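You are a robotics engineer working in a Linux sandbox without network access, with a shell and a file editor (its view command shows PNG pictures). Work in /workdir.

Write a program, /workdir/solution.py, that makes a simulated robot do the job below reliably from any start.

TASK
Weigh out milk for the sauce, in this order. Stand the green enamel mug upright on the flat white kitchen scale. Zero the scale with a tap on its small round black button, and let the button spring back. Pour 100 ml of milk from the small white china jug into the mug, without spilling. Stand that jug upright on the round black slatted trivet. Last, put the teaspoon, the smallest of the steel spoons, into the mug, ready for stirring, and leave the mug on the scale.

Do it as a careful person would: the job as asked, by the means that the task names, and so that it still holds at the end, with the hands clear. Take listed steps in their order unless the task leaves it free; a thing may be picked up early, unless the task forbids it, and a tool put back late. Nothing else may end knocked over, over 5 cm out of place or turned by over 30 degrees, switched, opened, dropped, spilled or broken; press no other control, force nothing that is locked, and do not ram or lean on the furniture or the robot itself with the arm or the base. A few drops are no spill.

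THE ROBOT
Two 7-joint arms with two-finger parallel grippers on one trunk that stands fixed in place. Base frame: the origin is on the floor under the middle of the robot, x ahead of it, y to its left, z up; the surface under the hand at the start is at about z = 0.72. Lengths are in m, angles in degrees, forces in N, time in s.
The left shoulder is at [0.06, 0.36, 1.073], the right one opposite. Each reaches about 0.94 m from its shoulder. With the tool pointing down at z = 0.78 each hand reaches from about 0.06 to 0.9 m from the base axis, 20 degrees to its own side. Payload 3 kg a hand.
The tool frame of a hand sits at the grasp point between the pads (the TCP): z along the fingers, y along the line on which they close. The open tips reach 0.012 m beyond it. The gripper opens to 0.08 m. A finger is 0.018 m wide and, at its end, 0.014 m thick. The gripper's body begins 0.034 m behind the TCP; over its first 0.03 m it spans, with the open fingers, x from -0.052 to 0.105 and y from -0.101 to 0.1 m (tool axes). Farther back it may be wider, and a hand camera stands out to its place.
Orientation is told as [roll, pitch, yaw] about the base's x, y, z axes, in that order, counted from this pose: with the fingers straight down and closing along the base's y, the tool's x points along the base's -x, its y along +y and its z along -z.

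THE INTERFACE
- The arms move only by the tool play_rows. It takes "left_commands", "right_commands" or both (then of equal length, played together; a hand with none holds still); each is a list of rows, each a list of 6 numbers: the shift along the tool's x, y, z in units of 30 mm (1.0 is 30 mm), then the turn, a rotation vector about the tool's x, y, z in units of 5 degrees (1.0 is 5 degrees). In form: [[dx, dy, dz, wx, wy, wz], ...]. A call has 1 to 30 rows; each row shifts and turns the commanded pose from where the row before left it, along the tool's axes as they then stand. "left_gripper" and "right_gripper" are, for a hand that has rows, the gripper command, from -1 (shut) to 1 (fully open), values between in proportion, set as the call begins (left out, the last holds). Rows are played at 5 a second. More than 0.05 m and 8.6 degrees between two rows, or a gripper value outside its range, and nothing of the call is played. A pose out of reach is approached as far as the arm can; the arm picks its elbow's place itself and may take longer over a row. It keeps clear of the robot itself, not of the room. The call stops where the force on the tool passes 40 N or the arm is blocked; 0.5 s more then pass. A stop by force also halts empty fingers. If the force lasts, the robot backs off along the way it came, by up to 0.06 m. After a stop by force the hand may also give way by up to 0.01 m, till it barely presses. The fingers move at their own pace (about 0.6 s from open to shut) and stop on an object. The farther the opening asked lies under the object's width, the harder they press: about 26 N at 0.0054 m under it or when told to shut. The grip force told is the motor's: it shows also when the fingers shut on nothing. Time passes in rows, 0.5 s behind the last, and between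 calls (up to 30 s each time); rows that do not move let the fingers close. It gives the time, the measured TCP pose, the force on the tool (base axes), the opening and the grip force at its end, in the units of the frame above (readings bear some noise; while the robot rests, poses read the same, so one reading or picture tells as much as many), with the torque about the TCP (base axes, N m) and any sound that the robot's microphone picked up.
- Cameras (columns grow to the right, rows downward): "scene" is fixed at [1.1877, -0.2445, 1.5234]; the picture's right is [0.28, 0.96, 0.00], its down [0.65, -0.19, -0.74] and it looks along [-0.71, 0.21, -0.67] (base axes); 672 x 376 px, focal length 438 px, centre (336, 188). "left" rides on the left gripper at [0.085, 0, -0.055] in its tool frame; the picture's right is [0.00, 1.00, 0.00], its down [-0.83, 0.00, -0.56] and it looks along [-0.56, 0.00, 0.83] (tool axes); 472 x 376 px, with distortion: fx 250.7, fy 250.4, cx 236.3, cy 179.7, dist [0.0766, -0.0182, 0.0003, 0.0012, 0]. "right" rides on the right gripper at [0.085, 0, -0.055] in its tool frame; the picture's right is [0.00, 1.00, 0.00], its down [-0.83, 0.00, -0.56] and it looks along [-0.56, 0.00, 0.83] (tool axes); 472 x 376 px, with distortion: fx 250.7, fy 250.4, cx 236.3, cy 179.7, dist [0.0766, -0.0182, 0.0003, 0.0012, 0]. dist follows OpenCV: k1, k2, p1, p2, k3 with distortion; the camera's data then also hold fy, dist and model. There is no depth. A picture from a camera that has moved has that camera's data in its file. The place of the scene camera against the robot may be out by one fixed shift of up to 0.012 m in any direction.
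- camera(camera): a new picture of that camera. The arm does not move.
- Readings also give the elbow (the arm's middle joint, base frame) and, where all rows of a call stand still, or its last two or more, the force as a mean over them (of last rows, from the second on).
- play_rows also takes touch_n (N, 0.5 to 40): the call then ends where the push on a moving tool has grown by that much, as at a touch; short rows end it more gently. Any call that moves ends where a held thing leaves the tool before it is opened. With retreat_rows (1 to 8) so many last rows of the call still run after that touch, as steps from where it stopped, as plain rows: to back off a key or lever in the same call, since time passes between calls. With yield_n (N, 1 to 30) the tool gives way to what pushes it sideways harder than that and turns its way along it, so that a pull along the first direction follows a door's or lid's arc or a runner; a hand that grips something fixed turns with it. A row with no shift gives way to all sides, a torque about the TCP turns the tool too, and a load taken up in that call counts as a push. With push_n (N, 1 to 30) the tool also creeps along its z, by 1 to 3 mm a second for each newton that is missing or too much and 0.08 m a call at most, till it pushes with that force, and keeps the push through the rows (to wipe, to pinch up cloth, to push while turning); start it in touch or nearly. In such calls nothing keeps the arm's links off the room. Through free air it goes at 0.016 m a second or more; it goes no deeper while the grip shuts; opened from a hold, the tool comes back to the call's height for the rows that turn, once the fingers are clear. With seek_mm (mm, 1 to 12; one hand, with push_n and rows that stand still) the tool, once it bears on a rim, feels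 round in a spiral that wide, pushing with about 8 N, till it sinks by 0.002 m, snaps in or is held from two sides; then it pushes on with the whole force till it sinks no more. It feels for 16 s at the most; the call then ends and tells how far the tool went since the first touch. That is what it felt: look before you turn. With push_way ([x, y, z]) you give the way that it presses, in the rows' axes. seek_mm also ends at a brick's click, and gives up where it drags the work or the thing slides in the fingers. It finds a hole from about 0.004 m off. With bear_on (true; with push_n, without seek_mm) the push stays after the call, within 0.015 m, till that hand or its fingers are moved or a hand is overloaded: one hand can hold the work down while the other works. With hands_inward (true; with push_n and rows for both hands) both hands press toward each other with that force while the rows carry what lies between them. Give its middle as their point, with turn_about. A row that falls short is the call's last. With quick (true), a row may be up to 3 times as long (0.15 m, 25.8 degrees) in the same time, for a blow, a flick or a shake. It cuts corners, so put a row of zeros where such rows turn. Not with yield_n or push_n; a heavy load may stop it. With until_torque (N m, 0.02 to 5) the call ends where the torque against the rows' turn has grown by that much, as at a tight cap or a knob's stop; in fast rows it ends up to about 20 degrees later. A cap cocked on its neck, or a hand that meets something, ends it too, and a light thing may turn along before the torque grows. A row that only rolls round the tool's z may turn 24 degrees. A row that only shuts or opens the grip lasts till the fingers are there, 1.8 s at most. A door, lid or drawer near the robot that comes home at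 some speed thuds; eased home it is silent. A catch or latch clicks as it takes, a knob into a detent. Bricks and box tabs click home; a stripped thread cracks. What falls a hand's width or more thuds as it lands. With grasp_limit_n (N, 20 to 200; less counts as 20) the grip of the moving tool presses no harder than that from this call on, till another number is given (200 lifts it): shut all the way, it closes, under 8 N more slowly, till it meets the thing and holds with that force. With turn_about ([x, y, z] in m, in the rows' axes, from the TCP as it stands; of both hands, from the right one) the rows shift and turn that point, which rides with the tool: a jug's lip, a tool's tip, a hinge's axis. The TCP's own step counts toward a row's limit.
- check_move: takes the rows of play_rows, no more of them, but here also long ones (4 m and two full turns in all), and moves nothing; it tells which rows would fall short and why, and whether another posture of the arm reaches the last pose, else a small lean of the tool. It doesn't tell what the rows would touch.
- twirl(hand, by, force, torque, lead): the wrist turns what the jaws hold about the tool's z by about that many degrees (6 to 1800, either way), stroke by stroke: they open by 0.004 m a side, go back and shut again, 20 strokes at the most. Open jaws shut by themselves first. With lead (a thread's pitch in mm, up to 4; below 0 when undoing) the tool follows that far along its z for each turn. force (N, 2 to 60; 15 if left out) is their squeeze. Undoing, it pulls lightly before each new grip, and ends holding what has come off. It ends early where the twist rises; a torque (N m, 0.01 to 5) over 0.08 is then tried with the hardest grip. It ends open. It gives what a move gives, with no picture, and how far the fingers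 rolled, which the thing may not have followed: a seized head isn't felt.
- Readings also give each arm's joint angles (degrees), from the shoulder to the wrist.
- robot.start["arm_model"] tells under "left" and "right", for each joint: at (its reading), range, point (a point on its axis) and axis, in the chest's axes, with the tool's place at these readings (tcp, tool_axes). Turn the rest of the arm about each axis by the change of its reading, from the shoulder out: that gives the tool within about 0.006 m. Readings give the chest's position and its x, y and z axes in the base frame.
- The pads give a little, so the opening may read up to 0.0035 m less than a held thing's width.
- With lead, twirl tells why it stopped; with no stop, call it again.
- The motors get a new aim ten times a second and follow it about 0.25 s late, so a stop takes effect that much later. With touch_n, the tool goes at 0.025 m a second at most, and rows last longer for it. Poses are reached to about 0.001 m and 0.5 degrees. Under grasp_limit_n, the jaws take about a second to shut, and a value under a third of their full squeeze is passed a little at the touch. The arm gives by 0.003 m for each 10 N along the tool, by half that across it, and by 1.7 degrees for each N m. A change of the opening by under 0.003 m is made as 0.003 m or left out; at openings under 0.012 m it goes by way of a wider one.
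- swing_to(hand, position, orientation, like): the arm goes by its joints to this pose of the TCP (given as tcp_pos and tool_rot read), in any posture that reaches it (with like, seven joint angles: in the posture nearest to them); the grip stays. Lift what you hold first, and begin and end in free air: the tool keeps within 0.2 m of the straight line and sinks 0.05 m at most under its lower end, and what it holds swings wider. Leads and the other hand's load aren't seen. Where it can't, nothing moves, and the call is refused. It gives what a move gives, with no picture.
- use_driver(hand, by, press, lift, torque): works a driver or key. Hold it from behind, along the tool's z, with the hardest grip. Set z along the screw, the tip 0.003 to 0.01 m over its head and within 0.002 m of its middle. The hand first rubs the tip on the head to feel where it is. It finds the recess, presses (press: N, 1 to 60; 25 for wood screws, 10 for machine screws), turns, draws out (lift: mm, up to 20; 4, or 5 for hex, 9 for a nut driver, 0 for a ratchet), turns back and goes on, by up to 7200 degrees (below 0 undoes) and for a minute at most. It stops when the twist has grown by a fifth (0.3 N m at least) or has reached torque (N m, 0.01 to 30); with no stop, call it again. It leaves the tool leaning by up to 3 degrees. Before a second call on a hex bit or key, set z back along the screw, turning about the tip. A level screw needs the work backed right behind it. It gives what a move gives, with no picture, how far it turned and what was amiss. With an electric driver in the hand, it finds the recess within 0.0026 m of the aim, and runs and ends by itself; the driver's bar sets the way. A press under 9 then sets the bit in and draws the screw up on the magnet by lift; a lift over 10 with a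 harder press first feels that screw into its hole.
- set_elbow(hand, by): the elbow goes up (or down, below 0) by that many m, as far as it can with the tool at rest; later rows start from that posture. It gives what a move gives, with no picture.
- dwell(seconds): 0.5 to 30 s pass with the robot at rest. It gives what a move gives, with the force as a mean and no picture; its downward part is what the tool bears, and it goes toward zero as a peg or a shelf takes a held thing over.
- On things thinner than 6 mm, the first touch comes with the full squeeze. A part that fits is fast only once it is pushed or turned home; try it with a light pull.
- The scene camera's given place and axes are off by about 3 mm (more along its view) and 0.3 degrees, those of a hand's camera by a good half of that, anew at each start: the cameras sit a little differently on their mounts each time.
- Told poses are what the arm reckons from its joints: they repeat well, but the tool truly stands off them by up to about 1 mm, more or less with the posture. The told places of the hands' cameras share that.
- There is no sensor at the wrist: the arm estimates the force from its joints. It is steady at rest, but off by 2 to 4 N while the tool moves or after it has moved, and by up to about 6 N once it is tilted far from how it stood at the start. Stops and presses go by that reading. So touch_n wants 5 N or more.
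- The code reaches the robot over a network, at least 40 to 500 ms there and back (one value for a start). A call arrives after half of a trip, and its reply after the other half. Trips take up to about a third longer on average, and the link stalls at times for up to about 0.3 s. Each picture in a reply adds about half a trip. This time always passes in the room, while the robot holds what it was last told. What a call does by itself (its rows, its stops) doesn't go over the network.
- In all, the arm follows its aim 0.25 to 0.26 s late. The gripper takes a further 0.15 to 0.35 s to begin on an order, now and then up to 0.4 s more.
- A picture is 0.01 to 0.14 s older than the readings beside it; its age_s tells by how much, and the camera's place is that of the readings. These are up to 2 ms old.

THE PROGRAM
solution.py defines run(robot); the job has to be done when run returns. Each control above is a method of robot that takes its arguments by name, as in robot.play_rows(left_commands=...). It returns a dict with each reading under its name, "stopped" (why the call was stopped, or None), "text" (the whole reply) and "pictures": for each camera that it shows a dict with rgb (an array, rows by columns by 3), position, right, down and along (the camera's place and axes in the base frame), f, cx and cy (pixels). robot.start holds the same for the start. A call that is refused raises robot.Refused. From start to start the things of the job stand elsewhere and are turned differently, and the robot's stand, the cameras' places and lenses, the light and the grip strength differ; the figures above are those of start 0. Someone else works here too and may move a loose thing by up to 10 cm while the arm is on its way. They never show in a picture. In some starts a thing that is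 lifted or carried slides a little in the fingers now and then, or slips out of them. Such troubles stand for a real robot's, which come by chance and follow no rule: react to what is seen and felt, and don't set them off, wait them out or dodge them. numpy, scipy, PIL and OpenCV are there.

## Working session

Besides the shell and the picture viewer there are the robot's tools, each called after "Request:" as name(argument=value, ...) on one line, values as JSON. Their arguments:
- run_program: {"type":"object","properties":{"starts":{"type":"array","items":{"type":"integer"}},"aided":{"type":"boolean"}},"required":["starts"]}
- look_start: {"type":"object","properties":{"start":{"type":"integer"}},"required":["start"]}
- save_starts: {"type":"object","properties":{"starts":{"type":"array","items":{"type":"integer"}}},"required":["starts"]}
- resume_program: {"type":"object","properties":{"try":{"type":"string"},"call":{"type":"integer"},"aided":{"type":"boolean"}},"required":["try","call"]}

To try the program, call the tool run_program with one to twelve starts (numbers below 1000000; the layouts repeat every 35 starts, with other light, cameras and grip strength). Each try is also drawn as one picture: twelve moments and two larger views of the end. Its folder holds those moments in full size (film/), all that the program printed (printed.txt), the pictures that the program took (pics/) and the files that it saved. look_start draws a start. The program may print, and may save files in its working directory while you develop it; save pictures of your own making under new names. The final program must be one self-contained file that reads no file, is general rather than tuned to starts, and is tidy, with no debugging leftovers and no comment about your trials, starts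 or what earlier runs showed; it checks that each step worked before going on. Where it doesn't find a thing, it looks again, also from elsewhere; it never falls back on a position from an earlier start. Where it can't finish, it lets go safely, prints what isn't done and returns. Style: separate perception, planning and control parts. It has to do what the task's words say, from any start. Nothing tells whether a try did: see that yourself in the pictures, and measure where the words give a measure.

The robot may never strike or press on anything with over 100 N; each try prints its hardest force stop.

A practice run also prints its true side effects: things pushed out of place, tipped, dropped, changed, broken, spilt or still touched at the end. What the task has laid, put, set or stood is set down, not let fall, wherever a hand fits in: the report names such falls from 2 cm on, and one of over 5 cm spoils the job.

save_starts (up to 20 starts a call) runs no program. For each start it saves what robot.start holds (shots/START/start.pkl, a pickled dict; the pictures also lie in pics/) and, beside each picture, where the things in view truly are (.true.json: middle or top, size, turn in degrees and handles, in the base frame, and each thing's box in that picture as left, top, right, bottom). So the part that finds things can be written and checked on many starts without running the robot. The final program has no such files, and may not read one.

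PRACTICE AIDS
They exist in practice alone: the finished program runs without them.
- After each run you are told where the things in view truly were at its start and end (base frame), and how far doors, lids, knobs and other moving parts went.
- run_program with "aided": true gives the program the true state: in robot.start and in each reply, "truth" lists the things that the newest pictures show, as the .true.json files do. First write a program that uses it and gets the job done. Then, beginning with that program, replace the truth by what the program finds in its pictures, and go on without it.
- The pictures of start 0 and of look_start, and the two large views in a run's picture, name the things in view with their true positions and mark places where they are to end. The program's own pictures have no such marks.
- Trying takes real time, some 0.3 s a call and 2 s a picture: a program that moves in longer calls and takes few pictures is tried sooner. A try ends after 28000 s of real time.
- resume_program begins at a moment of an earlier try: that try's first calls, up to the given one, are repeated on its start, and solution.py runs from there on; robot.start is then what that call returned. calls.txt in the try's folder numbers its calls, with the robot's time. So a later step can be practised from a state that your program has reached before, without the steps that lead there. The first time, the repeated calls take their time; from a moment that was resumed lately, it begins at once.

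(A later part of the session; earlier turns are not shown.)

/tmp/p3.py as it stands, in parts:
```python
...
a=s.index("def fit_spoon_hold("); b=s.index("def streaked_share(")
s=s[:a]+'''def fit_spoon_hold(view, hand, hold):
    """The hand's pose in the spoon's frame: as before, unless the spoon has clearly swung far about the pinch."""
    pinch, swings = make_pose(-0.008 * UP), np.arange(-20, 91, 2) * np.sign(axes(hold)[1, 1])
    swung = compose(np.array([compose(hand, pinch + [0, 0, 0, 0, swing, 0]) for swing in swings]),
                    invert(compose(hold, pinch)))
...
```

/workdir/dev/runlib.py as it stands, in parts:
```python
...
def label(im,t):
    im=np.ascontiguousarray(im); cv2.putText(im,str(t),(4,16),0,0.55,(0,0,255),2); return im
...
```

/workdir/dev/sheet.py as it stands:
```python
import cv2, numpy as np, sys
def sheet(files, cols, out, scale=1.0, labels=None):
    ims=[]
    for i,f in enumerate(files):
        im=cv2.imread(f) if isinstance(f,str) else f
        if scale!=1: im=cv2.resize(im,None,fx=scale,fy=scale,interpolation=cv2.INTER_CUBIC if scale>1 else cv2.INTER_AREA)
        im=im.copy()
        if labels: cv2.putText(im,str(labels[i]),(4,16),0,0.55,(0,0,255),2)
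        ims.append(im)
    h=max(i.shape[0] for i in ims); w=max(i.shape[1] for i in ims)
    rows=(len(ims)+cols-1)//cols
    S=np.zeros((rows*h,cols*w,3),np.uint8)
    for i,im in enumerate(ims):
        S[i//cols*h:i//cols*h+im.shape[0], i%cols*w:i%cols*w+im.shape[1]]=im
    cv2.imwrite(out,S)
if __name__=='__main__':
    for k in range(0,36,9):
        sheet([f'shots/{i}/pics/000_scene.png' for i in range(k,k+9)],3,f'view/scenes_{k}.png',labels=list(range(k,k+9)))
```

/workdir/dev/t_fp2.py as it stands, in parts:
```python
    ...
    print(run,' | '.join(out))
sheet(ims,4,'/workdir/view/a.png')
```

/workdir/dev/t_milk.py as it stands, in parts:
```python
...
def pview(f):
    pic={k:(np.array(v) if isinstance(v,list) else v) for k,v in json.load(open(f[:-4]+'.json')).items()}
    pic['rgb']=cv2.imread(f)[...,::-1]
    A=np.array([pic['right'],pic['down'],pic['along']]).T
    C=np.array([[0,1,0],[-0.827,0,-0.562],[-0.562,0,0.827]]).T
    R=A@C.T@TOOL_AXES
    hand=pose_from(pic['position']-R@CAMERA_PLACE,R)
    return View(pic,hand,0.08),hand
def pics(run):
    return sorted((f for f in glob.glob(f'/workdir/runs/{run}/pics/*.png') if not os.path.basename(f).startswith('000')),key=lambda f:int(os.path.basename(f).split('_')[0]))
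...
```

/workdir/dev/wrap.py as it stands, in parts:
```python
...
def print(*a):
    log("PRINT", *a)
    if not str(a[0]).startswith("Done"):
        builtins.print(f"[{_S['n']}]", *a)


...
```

View /workdir/view/b.png

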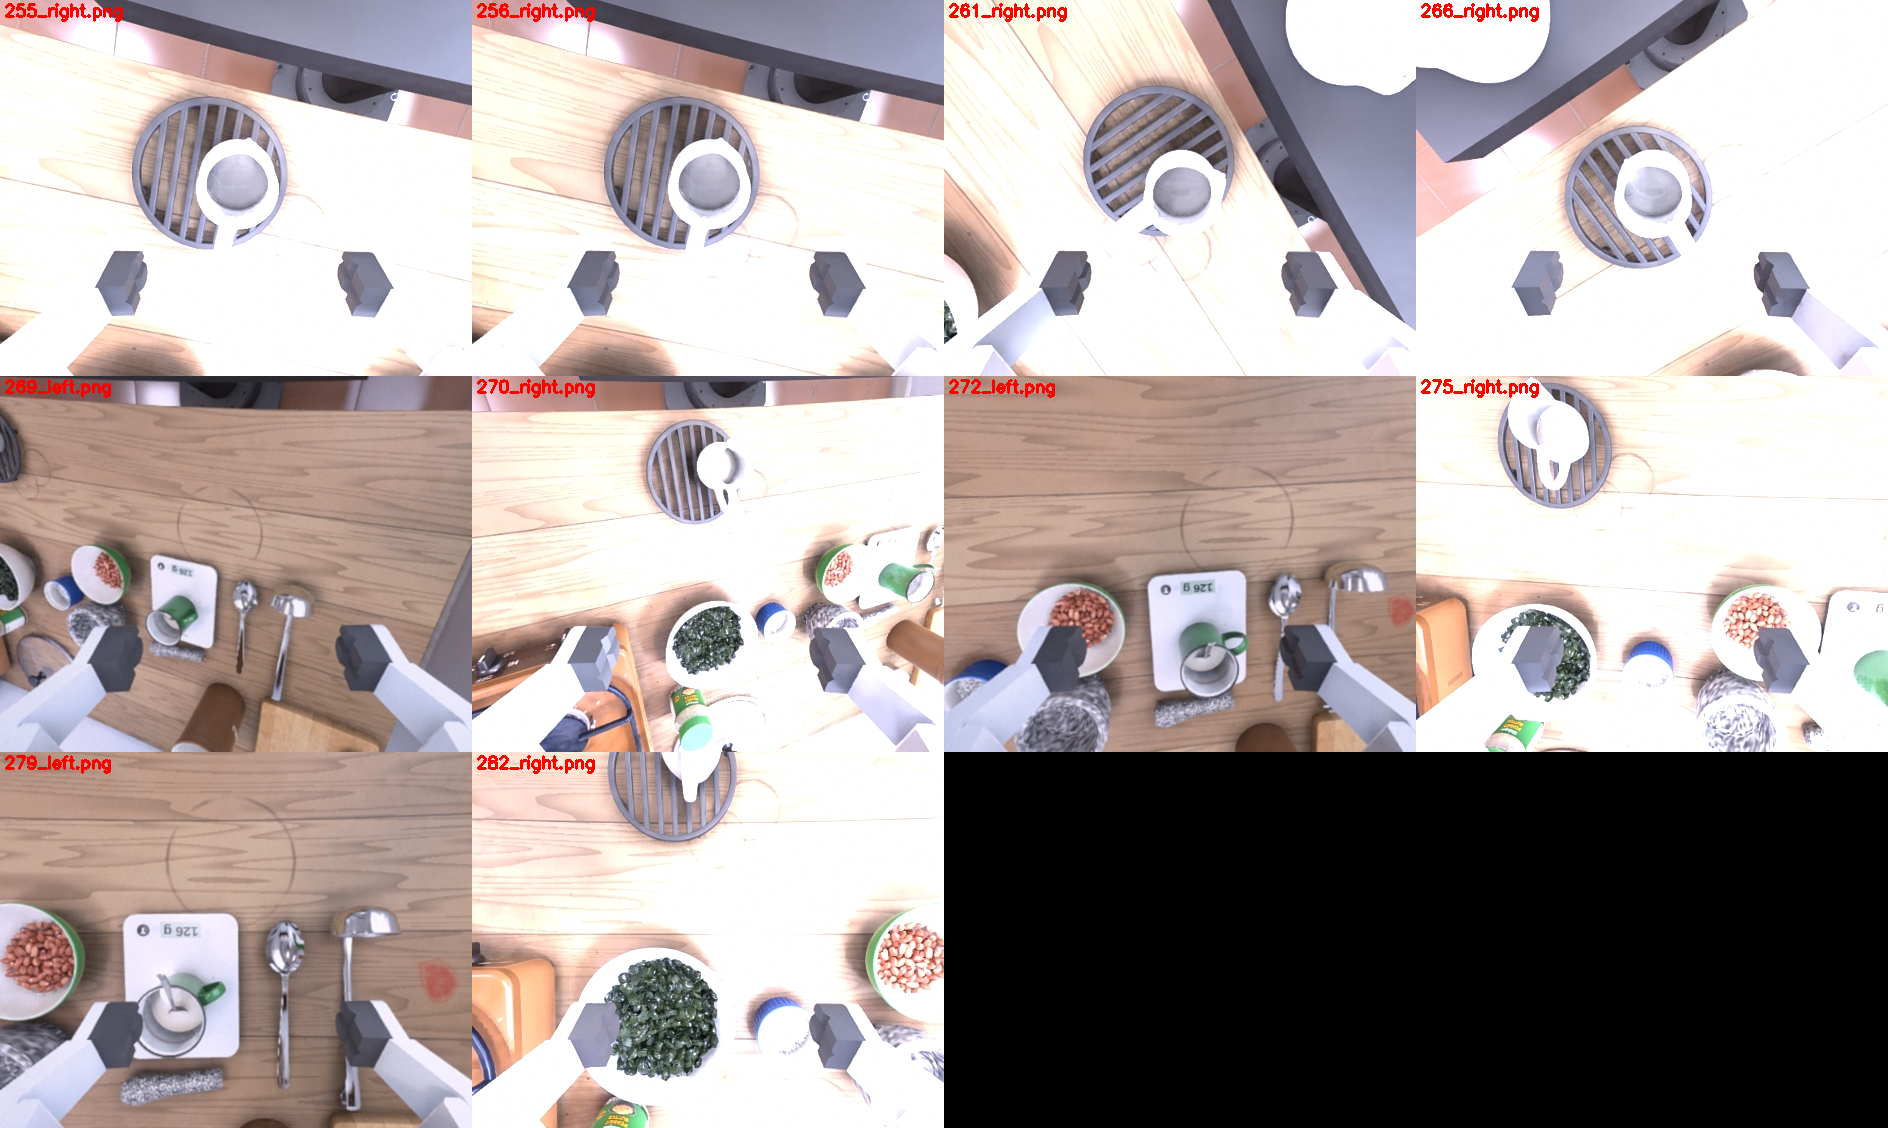

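```bash
cd /workdir; cat > dev/t_expo.py <<'EOF'
"""Share of burnt-out pixels in the hand cameras' pictures, per try and camera."""
import sys,glob,os,cv2,numpy as np
rows=[]
for d in sorted(sum([glob.glob(f'/workdir/runs/{p}*') for p in sys.argv[1:]],[])):
    for side in ('left','right'):
        fs=sorted(glob.glob(f'{d}/pics/*_{side}.png'),key=lambda f:int(os.path.basename(f).split('_')[0]))
        if len(fs)<3: continue
        ims=[cv2.imread(f)[::4,::4] for f in fs]
        sat=np.array([(im.max(2)>=253).mean() for im in ims]); med=np.array([np.median(im) for im in ims])
        rows.append((np.median(sat),sat.max(),med.min(),np.median(med),med.max(),os.path.basename(d),side,len(fs)))
rows.sort(reverse=True)
for r in rows[:10]: print('sat med %.2f max %.2f | median level min %d med %d max %d'%r[:5],*r[5:])
print('...')
for r in sorted(rows,key=lambda r:-r[1])[:8]: print('sat med %.2f max %.2f | median level min %d med %d max %d'%r[:5],*r[5:])
print('...')
for r in sorted(rows,key=lambda r:r[3])[:4]: print('sat med %.2f max %.2f | median level min %d med %d max %d'%r[:5],*r[5:])
print(len(rows))
EOF
python dev/t_expo.py 031_ 041_ 045_ 046_ 048_ 049_ 054_ 055_
python - <<'EOF'
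import glob,os,cv2,numpy as np
for f in sorted(glob.glob('/workdir/runs/055_start1075/pics/*_right.png'),key=lambda f:int(os.path.basename(f).split('_')[0])):
    im=cv2.imread(f); print(os.path.basename(f)[:3],int(np.median(im)),round((im.max(2)>=253).mean(),2),end=' | ')
EOF
cat runs/055_start1075/pics/255_right.json
```

```text
sat med 0.74 max 0.82 | median level min 246 med 254 max 255 055_start1075 right 36
sat med 0.25 max 0.43 | median level min 138 med 177 max 220 045_start1026 left 50
sat med 0.23 max 0.30 | median level min 152 med 177 max 207 031_start1001 right 40
sat med 0.22 max 0.38 | median level min 137 med 171 max 215 055_start1074 right 45
sat med 0.22 max 0.34 | median level min 140 med 168 max 203 049_start1046 right 37
sat med 0.20 max 0.35 | median level min 133 med 163 max 208 054_start1069 left 67
sat med 0.19 max 0.39 | median level min 147 med 175 max 198 054_start1058 right 35
sat med 0.18 max 0.31 | median level min 129 med 164 max 189 048_start1042 left 59
sat med 0.16 max 0.32 | median level min 128 med 159 max 191 049_start1051 right 47
sat med 0.16 max 0.31 | median level min 127 med 158 max 197 048_start1041 left 61
...
sat med 0.74 max 0.82 | median level min 246 med 254 max 255 055_start1075 right 36
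sat med 0.25 max 0.43 | median level min 138 med 177 max 220 045_start1026 left 50
sat med 0.12 max 0.43 | median level min 130 med 162 max 218 049_start1053 left 60
sat med 0.14 max 0.39 | median level min 117 med 156 max 197 048_start1043 left 68
sat med 0.10 max 0.39 | median level min 136 med 162 max 211 049_start1048 left 57
sat med 0.19 max 0.39 | median level min 147 med 175 max 198 054_start1058 right 35
sat med 0.22 max 0.38 | median level min 137 med 171 max 215 055_start1074 right 45
sat med 0.02 max 0.37 | median level min 133 med 156 max 192 054_start1059 right 40
...
sat med 0.00 max 0.00 | median level min 80 med 93 max 109 031_start1008 right 37
sat med 0.00 max 0.02 | median level min 87 med 114 max 137 055_start1079 left 60
sat med 0.00 max 0.00 | median level min 92 med 115 max 133 049_start1067 left 58
sat med 0.00 max 0.00 | median level min 92 med 121 max 139 048_start1040 right 28
172
000 248 0.61 | 004 252 0.62 | 006 254 0.67 | 013 254 0.69 | 061 255 0.82 | 108 255 0.82 | 111 255 0.77 | 114 254 0.74 | 117 255 0.77 | 120 254 0.74 | 124 254 0.75 | 127 255 0.82 | 130 255 0.78 | 133 255 0.78 | 136 254 0.72 | 139 255 0.8 | 143 255 0.78 | 146 255 0.78 | 149 255 0.81 | 152 254 0.74 | 155 255 0.78 | 158 255 0.79 | 161 255 0.77 | 165 254 0.72 | 168 255 0.8 | 172 254 0.73 | 234 254 0.64 | 255 254 0.62 | 256 248 0.57 | 261 252 0.58 | 266 255 0.71 | 270 250 0.62 | 275 255 0.78 | 282 254 0.69 | 288 246 0.56 | 295 254 0.61 | {"position": [0.265, -0.3122, 1.0233], "right": [-0.2269, 0.9739, 0.0054], "down": [0.9591, 0.2225, 0.1753], "along": [0.1695, 0.045, -0.9845], "f": 250.7, "cx": 236.3, "cy": 179.7, "fy": 250.4, "dist": [0.0766, -0.0182, 0.0003, 0.0012, 0], "model": "radial", "age_s": 0.042}
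```

```bash
cd /workdir; ls shots | wc -l; ls shots/0 shots/0/pics; python - <<'EOF'
import glob,os,cv2,numpy as np
rows=[]
for d in glob.glob('/workdir/shots/*'):
    for side in ('left','right','scene'):
        fs=glob.glob(f'{d}/pics/*_{side}.png')
        if not fs: continue
        im=cv2.imread(fs[0]); rows.append((round(float((im.max(2)>=253).mean()),2),int(np.median(im)),os.path.basename(d),side))
for d in glob.glob('/workdir/runs/*'):
    for side in ('left','right','scene'):
        fs=glob.glob(f'{d}/pics/000_{side}.png')
        if not fs: continue
        im=cv2.imread(fs[0]); rows.append((round(float((im.max(2)>=253).mean()),2),int(np.median(im)),os.path.basename(d).split('start')[1],side))
rows=sorted(set(rows),key=lambda r:-r[1]); print(len(rows), len({r[2] for r in rows}))
print(rows[:25]); print(rows[-15:])
EOF
```

```text
40
shots/0:
pics
start.pkl

shots/0/pics:
000_left.json
000_left.png
000_left.true.json
000_right.json
000_right.png
000_right.true.json
000_scene.json
000_scene.png
000_scene.true.json
617 204
[(0.61, 248, '1075', 'right'), (0.27, 202, '1077', 'scene'), (0.2, 196, '3', 'scene'), (0.29, 187, '73', 'scene'), (0.14, 182, '79', 'scene'), (0.14, 180, '38', 'scene'), (0.25, 177, '1004', 'scene'), (0.21, 177, '1031', 'left'), (0.24, 177, '1001', 'right'), (0.25, 175, '1026', 'left'), (0.09, 175, '1036', 'scene'), (0.16, 173, '179', 'left'), (0.2, 173, '100', 'left'), (0.13, 173, '1009', 'scene'), (0.15, 172, '1058', 'right'), (0.23, 171, '34', 'right'), (0.22, 170, '1043', 'right'), (0.21, 168, '1004', 'left'), (0.18, 167, '120', 'left'), (0.12, 167, '100', 'scene'), (0.15, 166, '58', 'scene'), (0.2, 166, '1074', 'right'), (0.2, 165, '35', 'right'), (0.21, 165, '1029', 'right'), (0.24, 165, '32', 'right')]
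[(0.0, 119, '179', 'right'), (0.0, 119, '169', 'left'), (0.0, 118, '1018', 'left'), (0.0, 118, '149', 'right'), (0.0, 117, '2', 'right'), (0.0, 117, '160', 'left'), (0.0, 116, '1014', 'left'), (0.0, 116, '77', 'right'), (0.0, 114, '97', 'left'), (0.0, 114, '31', 'left'), (0.0, 114, '1079', 'left'), (0.0, 112, '22', 'left'), (0.0, 109, '12', 'right'), (0.0, 93, '1040', 'right'), (0.0, 91, '1008', 'right')]
```

```bash
cd /workdir/dev; python - <<'EOF'
import glob,os,cv2,numpy as np
from sheet import sheet
ims=[]
for d in sorted(glob.glob('/workdir/runs/055_*')):
    im=cv2.imread(sorted(glob.glob(d+'/film/*.png'))[-1]); cv2.putText(im,d[-4:],(4,20),0,0.7,(0,0,255),2); ims.append(im)
sheet(ims,3,'/workdir/view/a.png'); print(ims[0].shape)
EOF
```

```text
(400, 640, 3)
```

View /workdir/view/a.png

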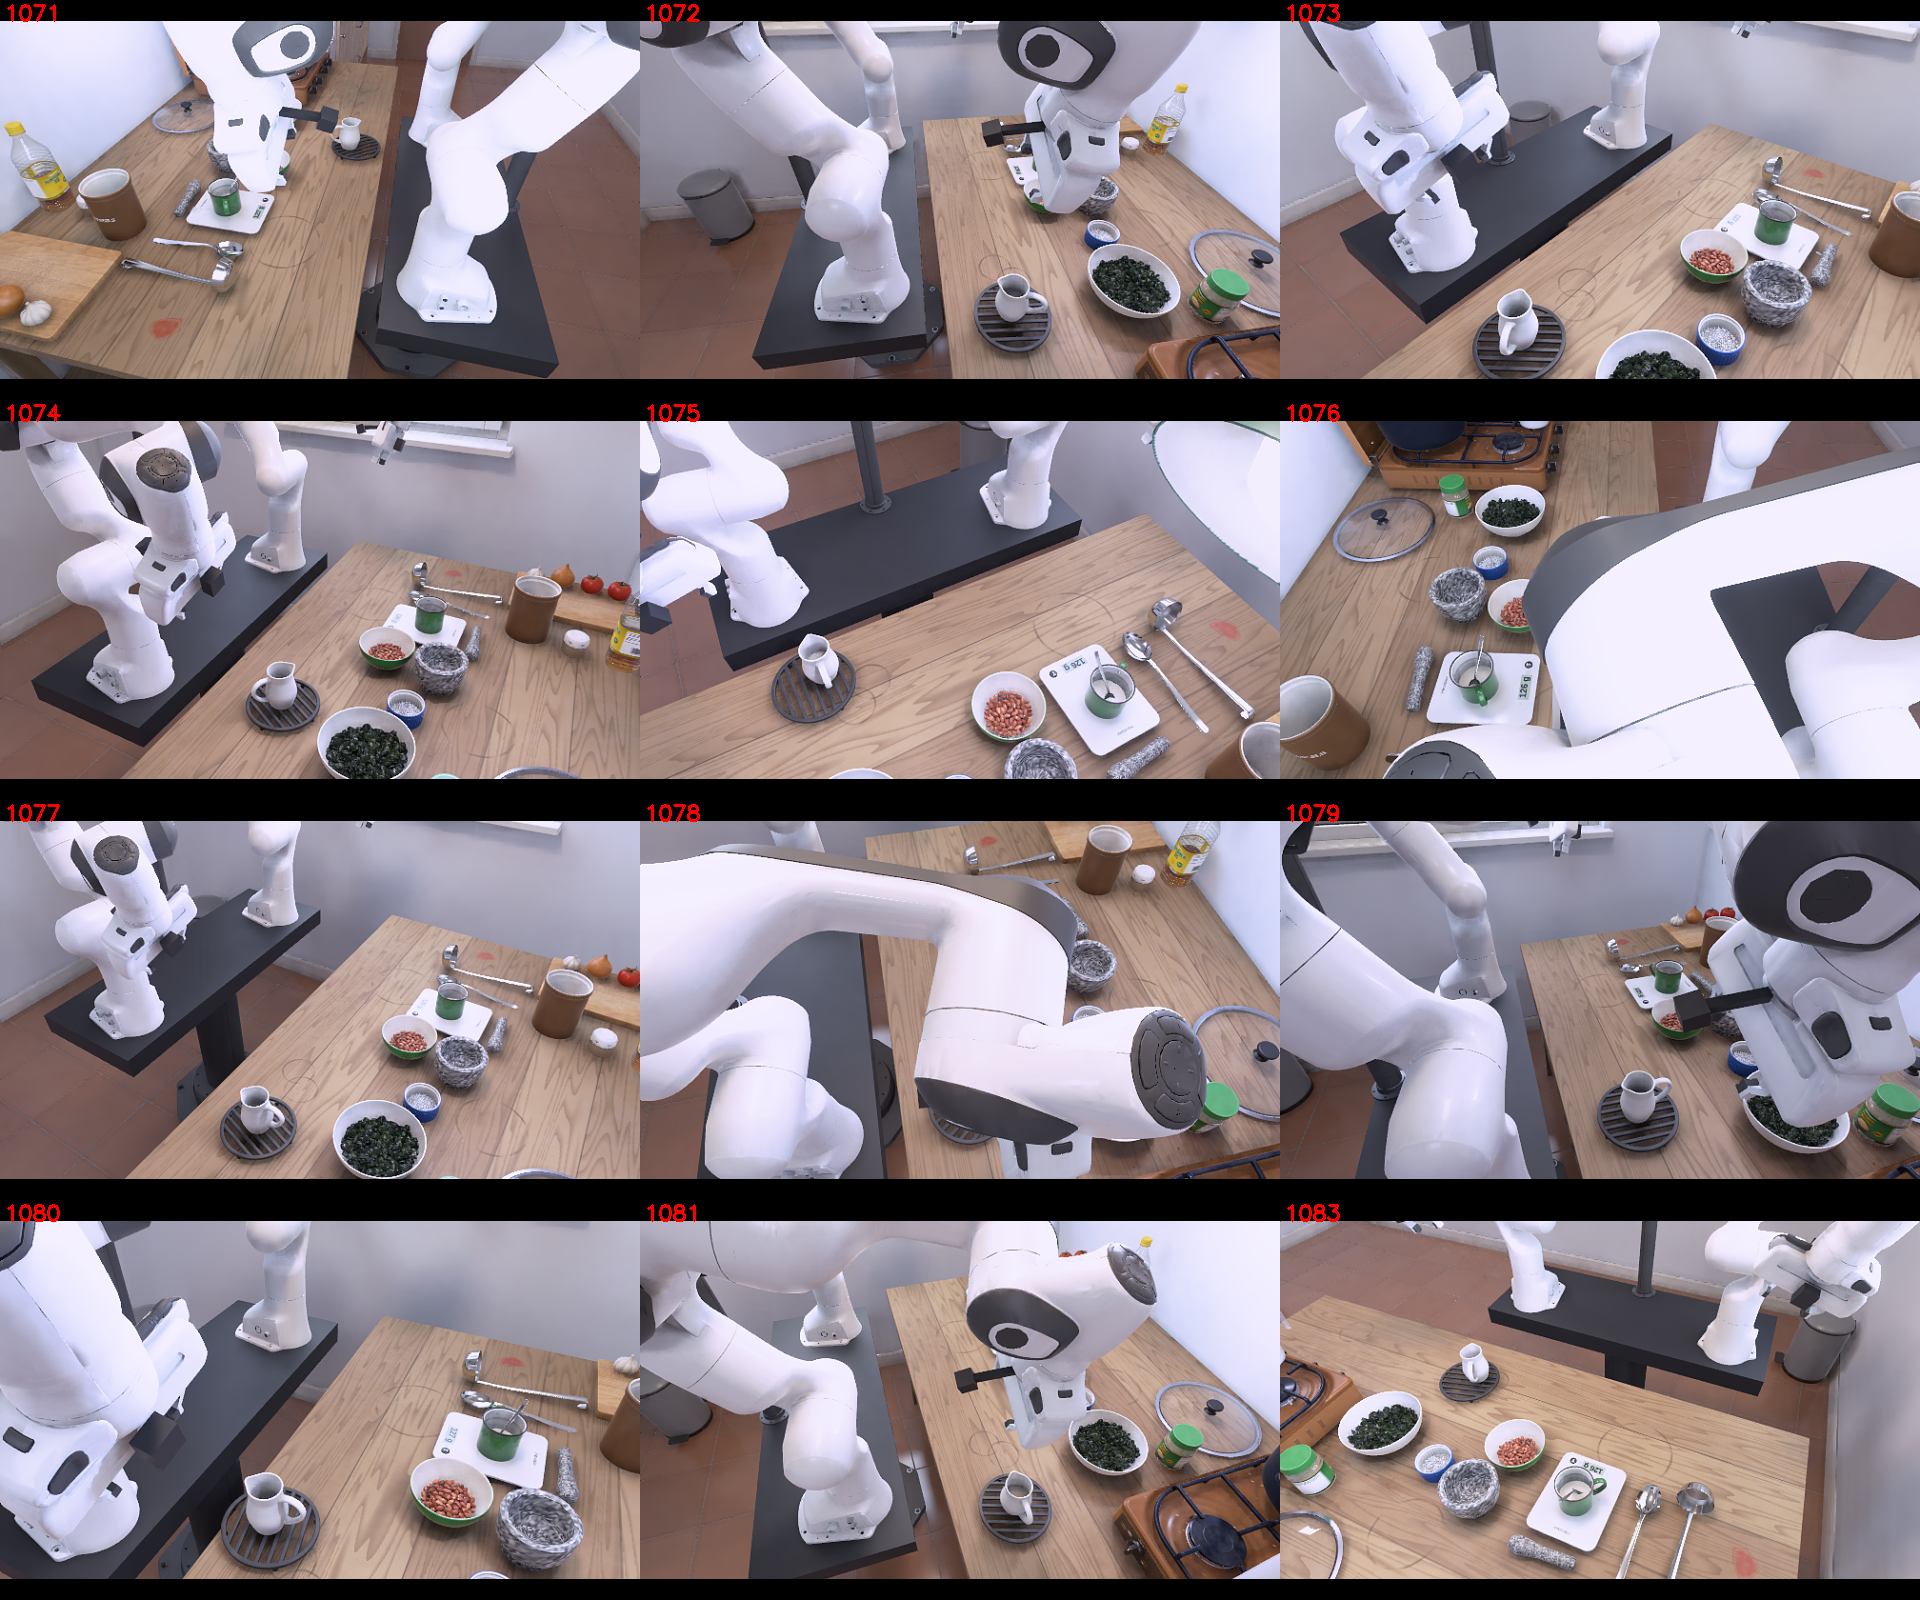

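```bash
cd /workdir/dev; python - <<'EOF'
from t_milk import *
fs=pics('055_start1078'); out=[]
for f in fs:
    if 'scene' in f: continue
    v,h=pview(f); n=int(os.path.basename(f).split('_')[0])
    if n>205: print(os.path.basename(f)[:-4],np.round(h[:3],3),end=' | ')
EOF
```

```text
206_left [0.679 0.148 0.873] | 207_right [0.505 0.003 0.855] | 209_left [0.679 0.148 0.873] | 210_right [0.505 0.003 0.855] | 212_left [0.678 0.148 0.874] | 213_right [0.505 0.003 0.855] | 215_left [0.683 0.148 0.863] | 217_right [0.505 0.002 0.855] | 219_left [0.677 0.149 0.915] | 222_left [0.632 0.146 0.926] | 227_left [0.3   0.    0.842] | 229_left [0.3   0.    0.831] | 234_left [0.299 0.001 0.907] | 240_left [ 0.299 -0.001  0.905] | 242_left [ 0.299 -0.001  0.841] | 245_left [ 0.299 -0.001  0.806] | 247_left [ 0.299 -0.001  0.841] | 250_left [ 0.336 -0.201  0.853] | 258_right [ 0.339 -0.2    0.93 ] | 265_left [ 0.326 -0.156  0.907] | 267_left [ 0.327 -0.157  0.842] | 270_left [ 0.327 -0.157  0.806] | 272_left [ 0.327 -0.156  0.841] | 274_left [ 0.361 -0.338  0.856] | 276_left [ 0.361 -0.338  0.849] | 277_left [ 0.361 -0.338  0.849] | 283_left [ 0.352 -0.332  0.922] | 287_left [0.518 0.139 0.9  ] | 292_left [0.405 0.412 0.836] | 294_left [0.405 0.413 0.771] | 307_left [0.313 0.001 0.831] | 311_left [0.272 0.001 0.836] | 313_left [0.272 0.    0.771] | 321_left [0.614 0.134 0.929] | 322_left [0.614 0.134 0.929] | 330_left [0.518 0.139 0.9  ] | 334_left [0.623 0.156 0.913] | 339_right [ 0.374 -0.338  0.939] | 
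```

```bash
cd /workdir/dev; python - <<'EOF'
from t_milk import *
ims=[label(cv2.imread(glob.glob(f'/workdir/runs/055_start1078/pics/{n}_*.png')[0]),n) for n in (250,258,272,283,330,339)]
sheet(ims,3,'/workdir/view/b.png')
EOF
cd ..; cmp solution.py dev/final_v5.py && python -m py_compile solution.py && echo final-ok; rm -rf __pycache__
```

```text
final-ok
```

View /workdir/view/b.png

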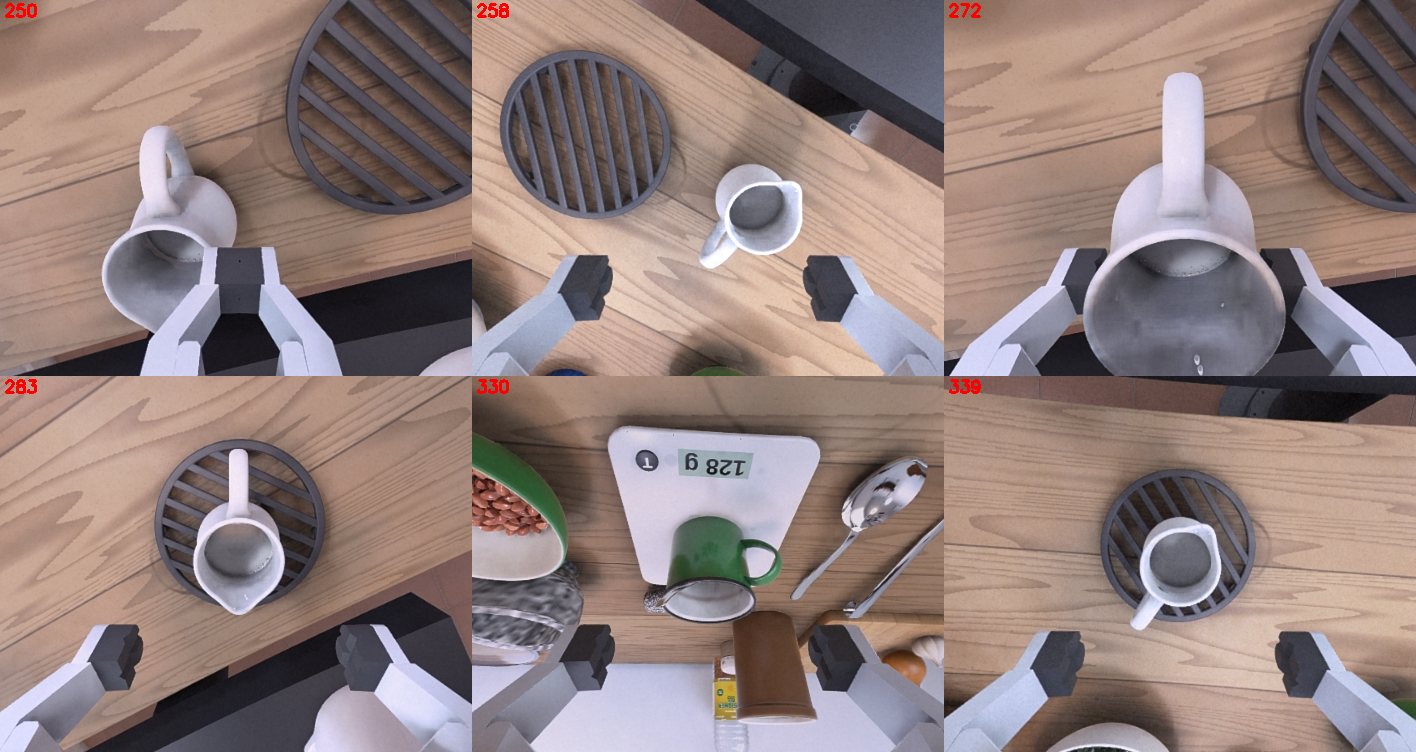

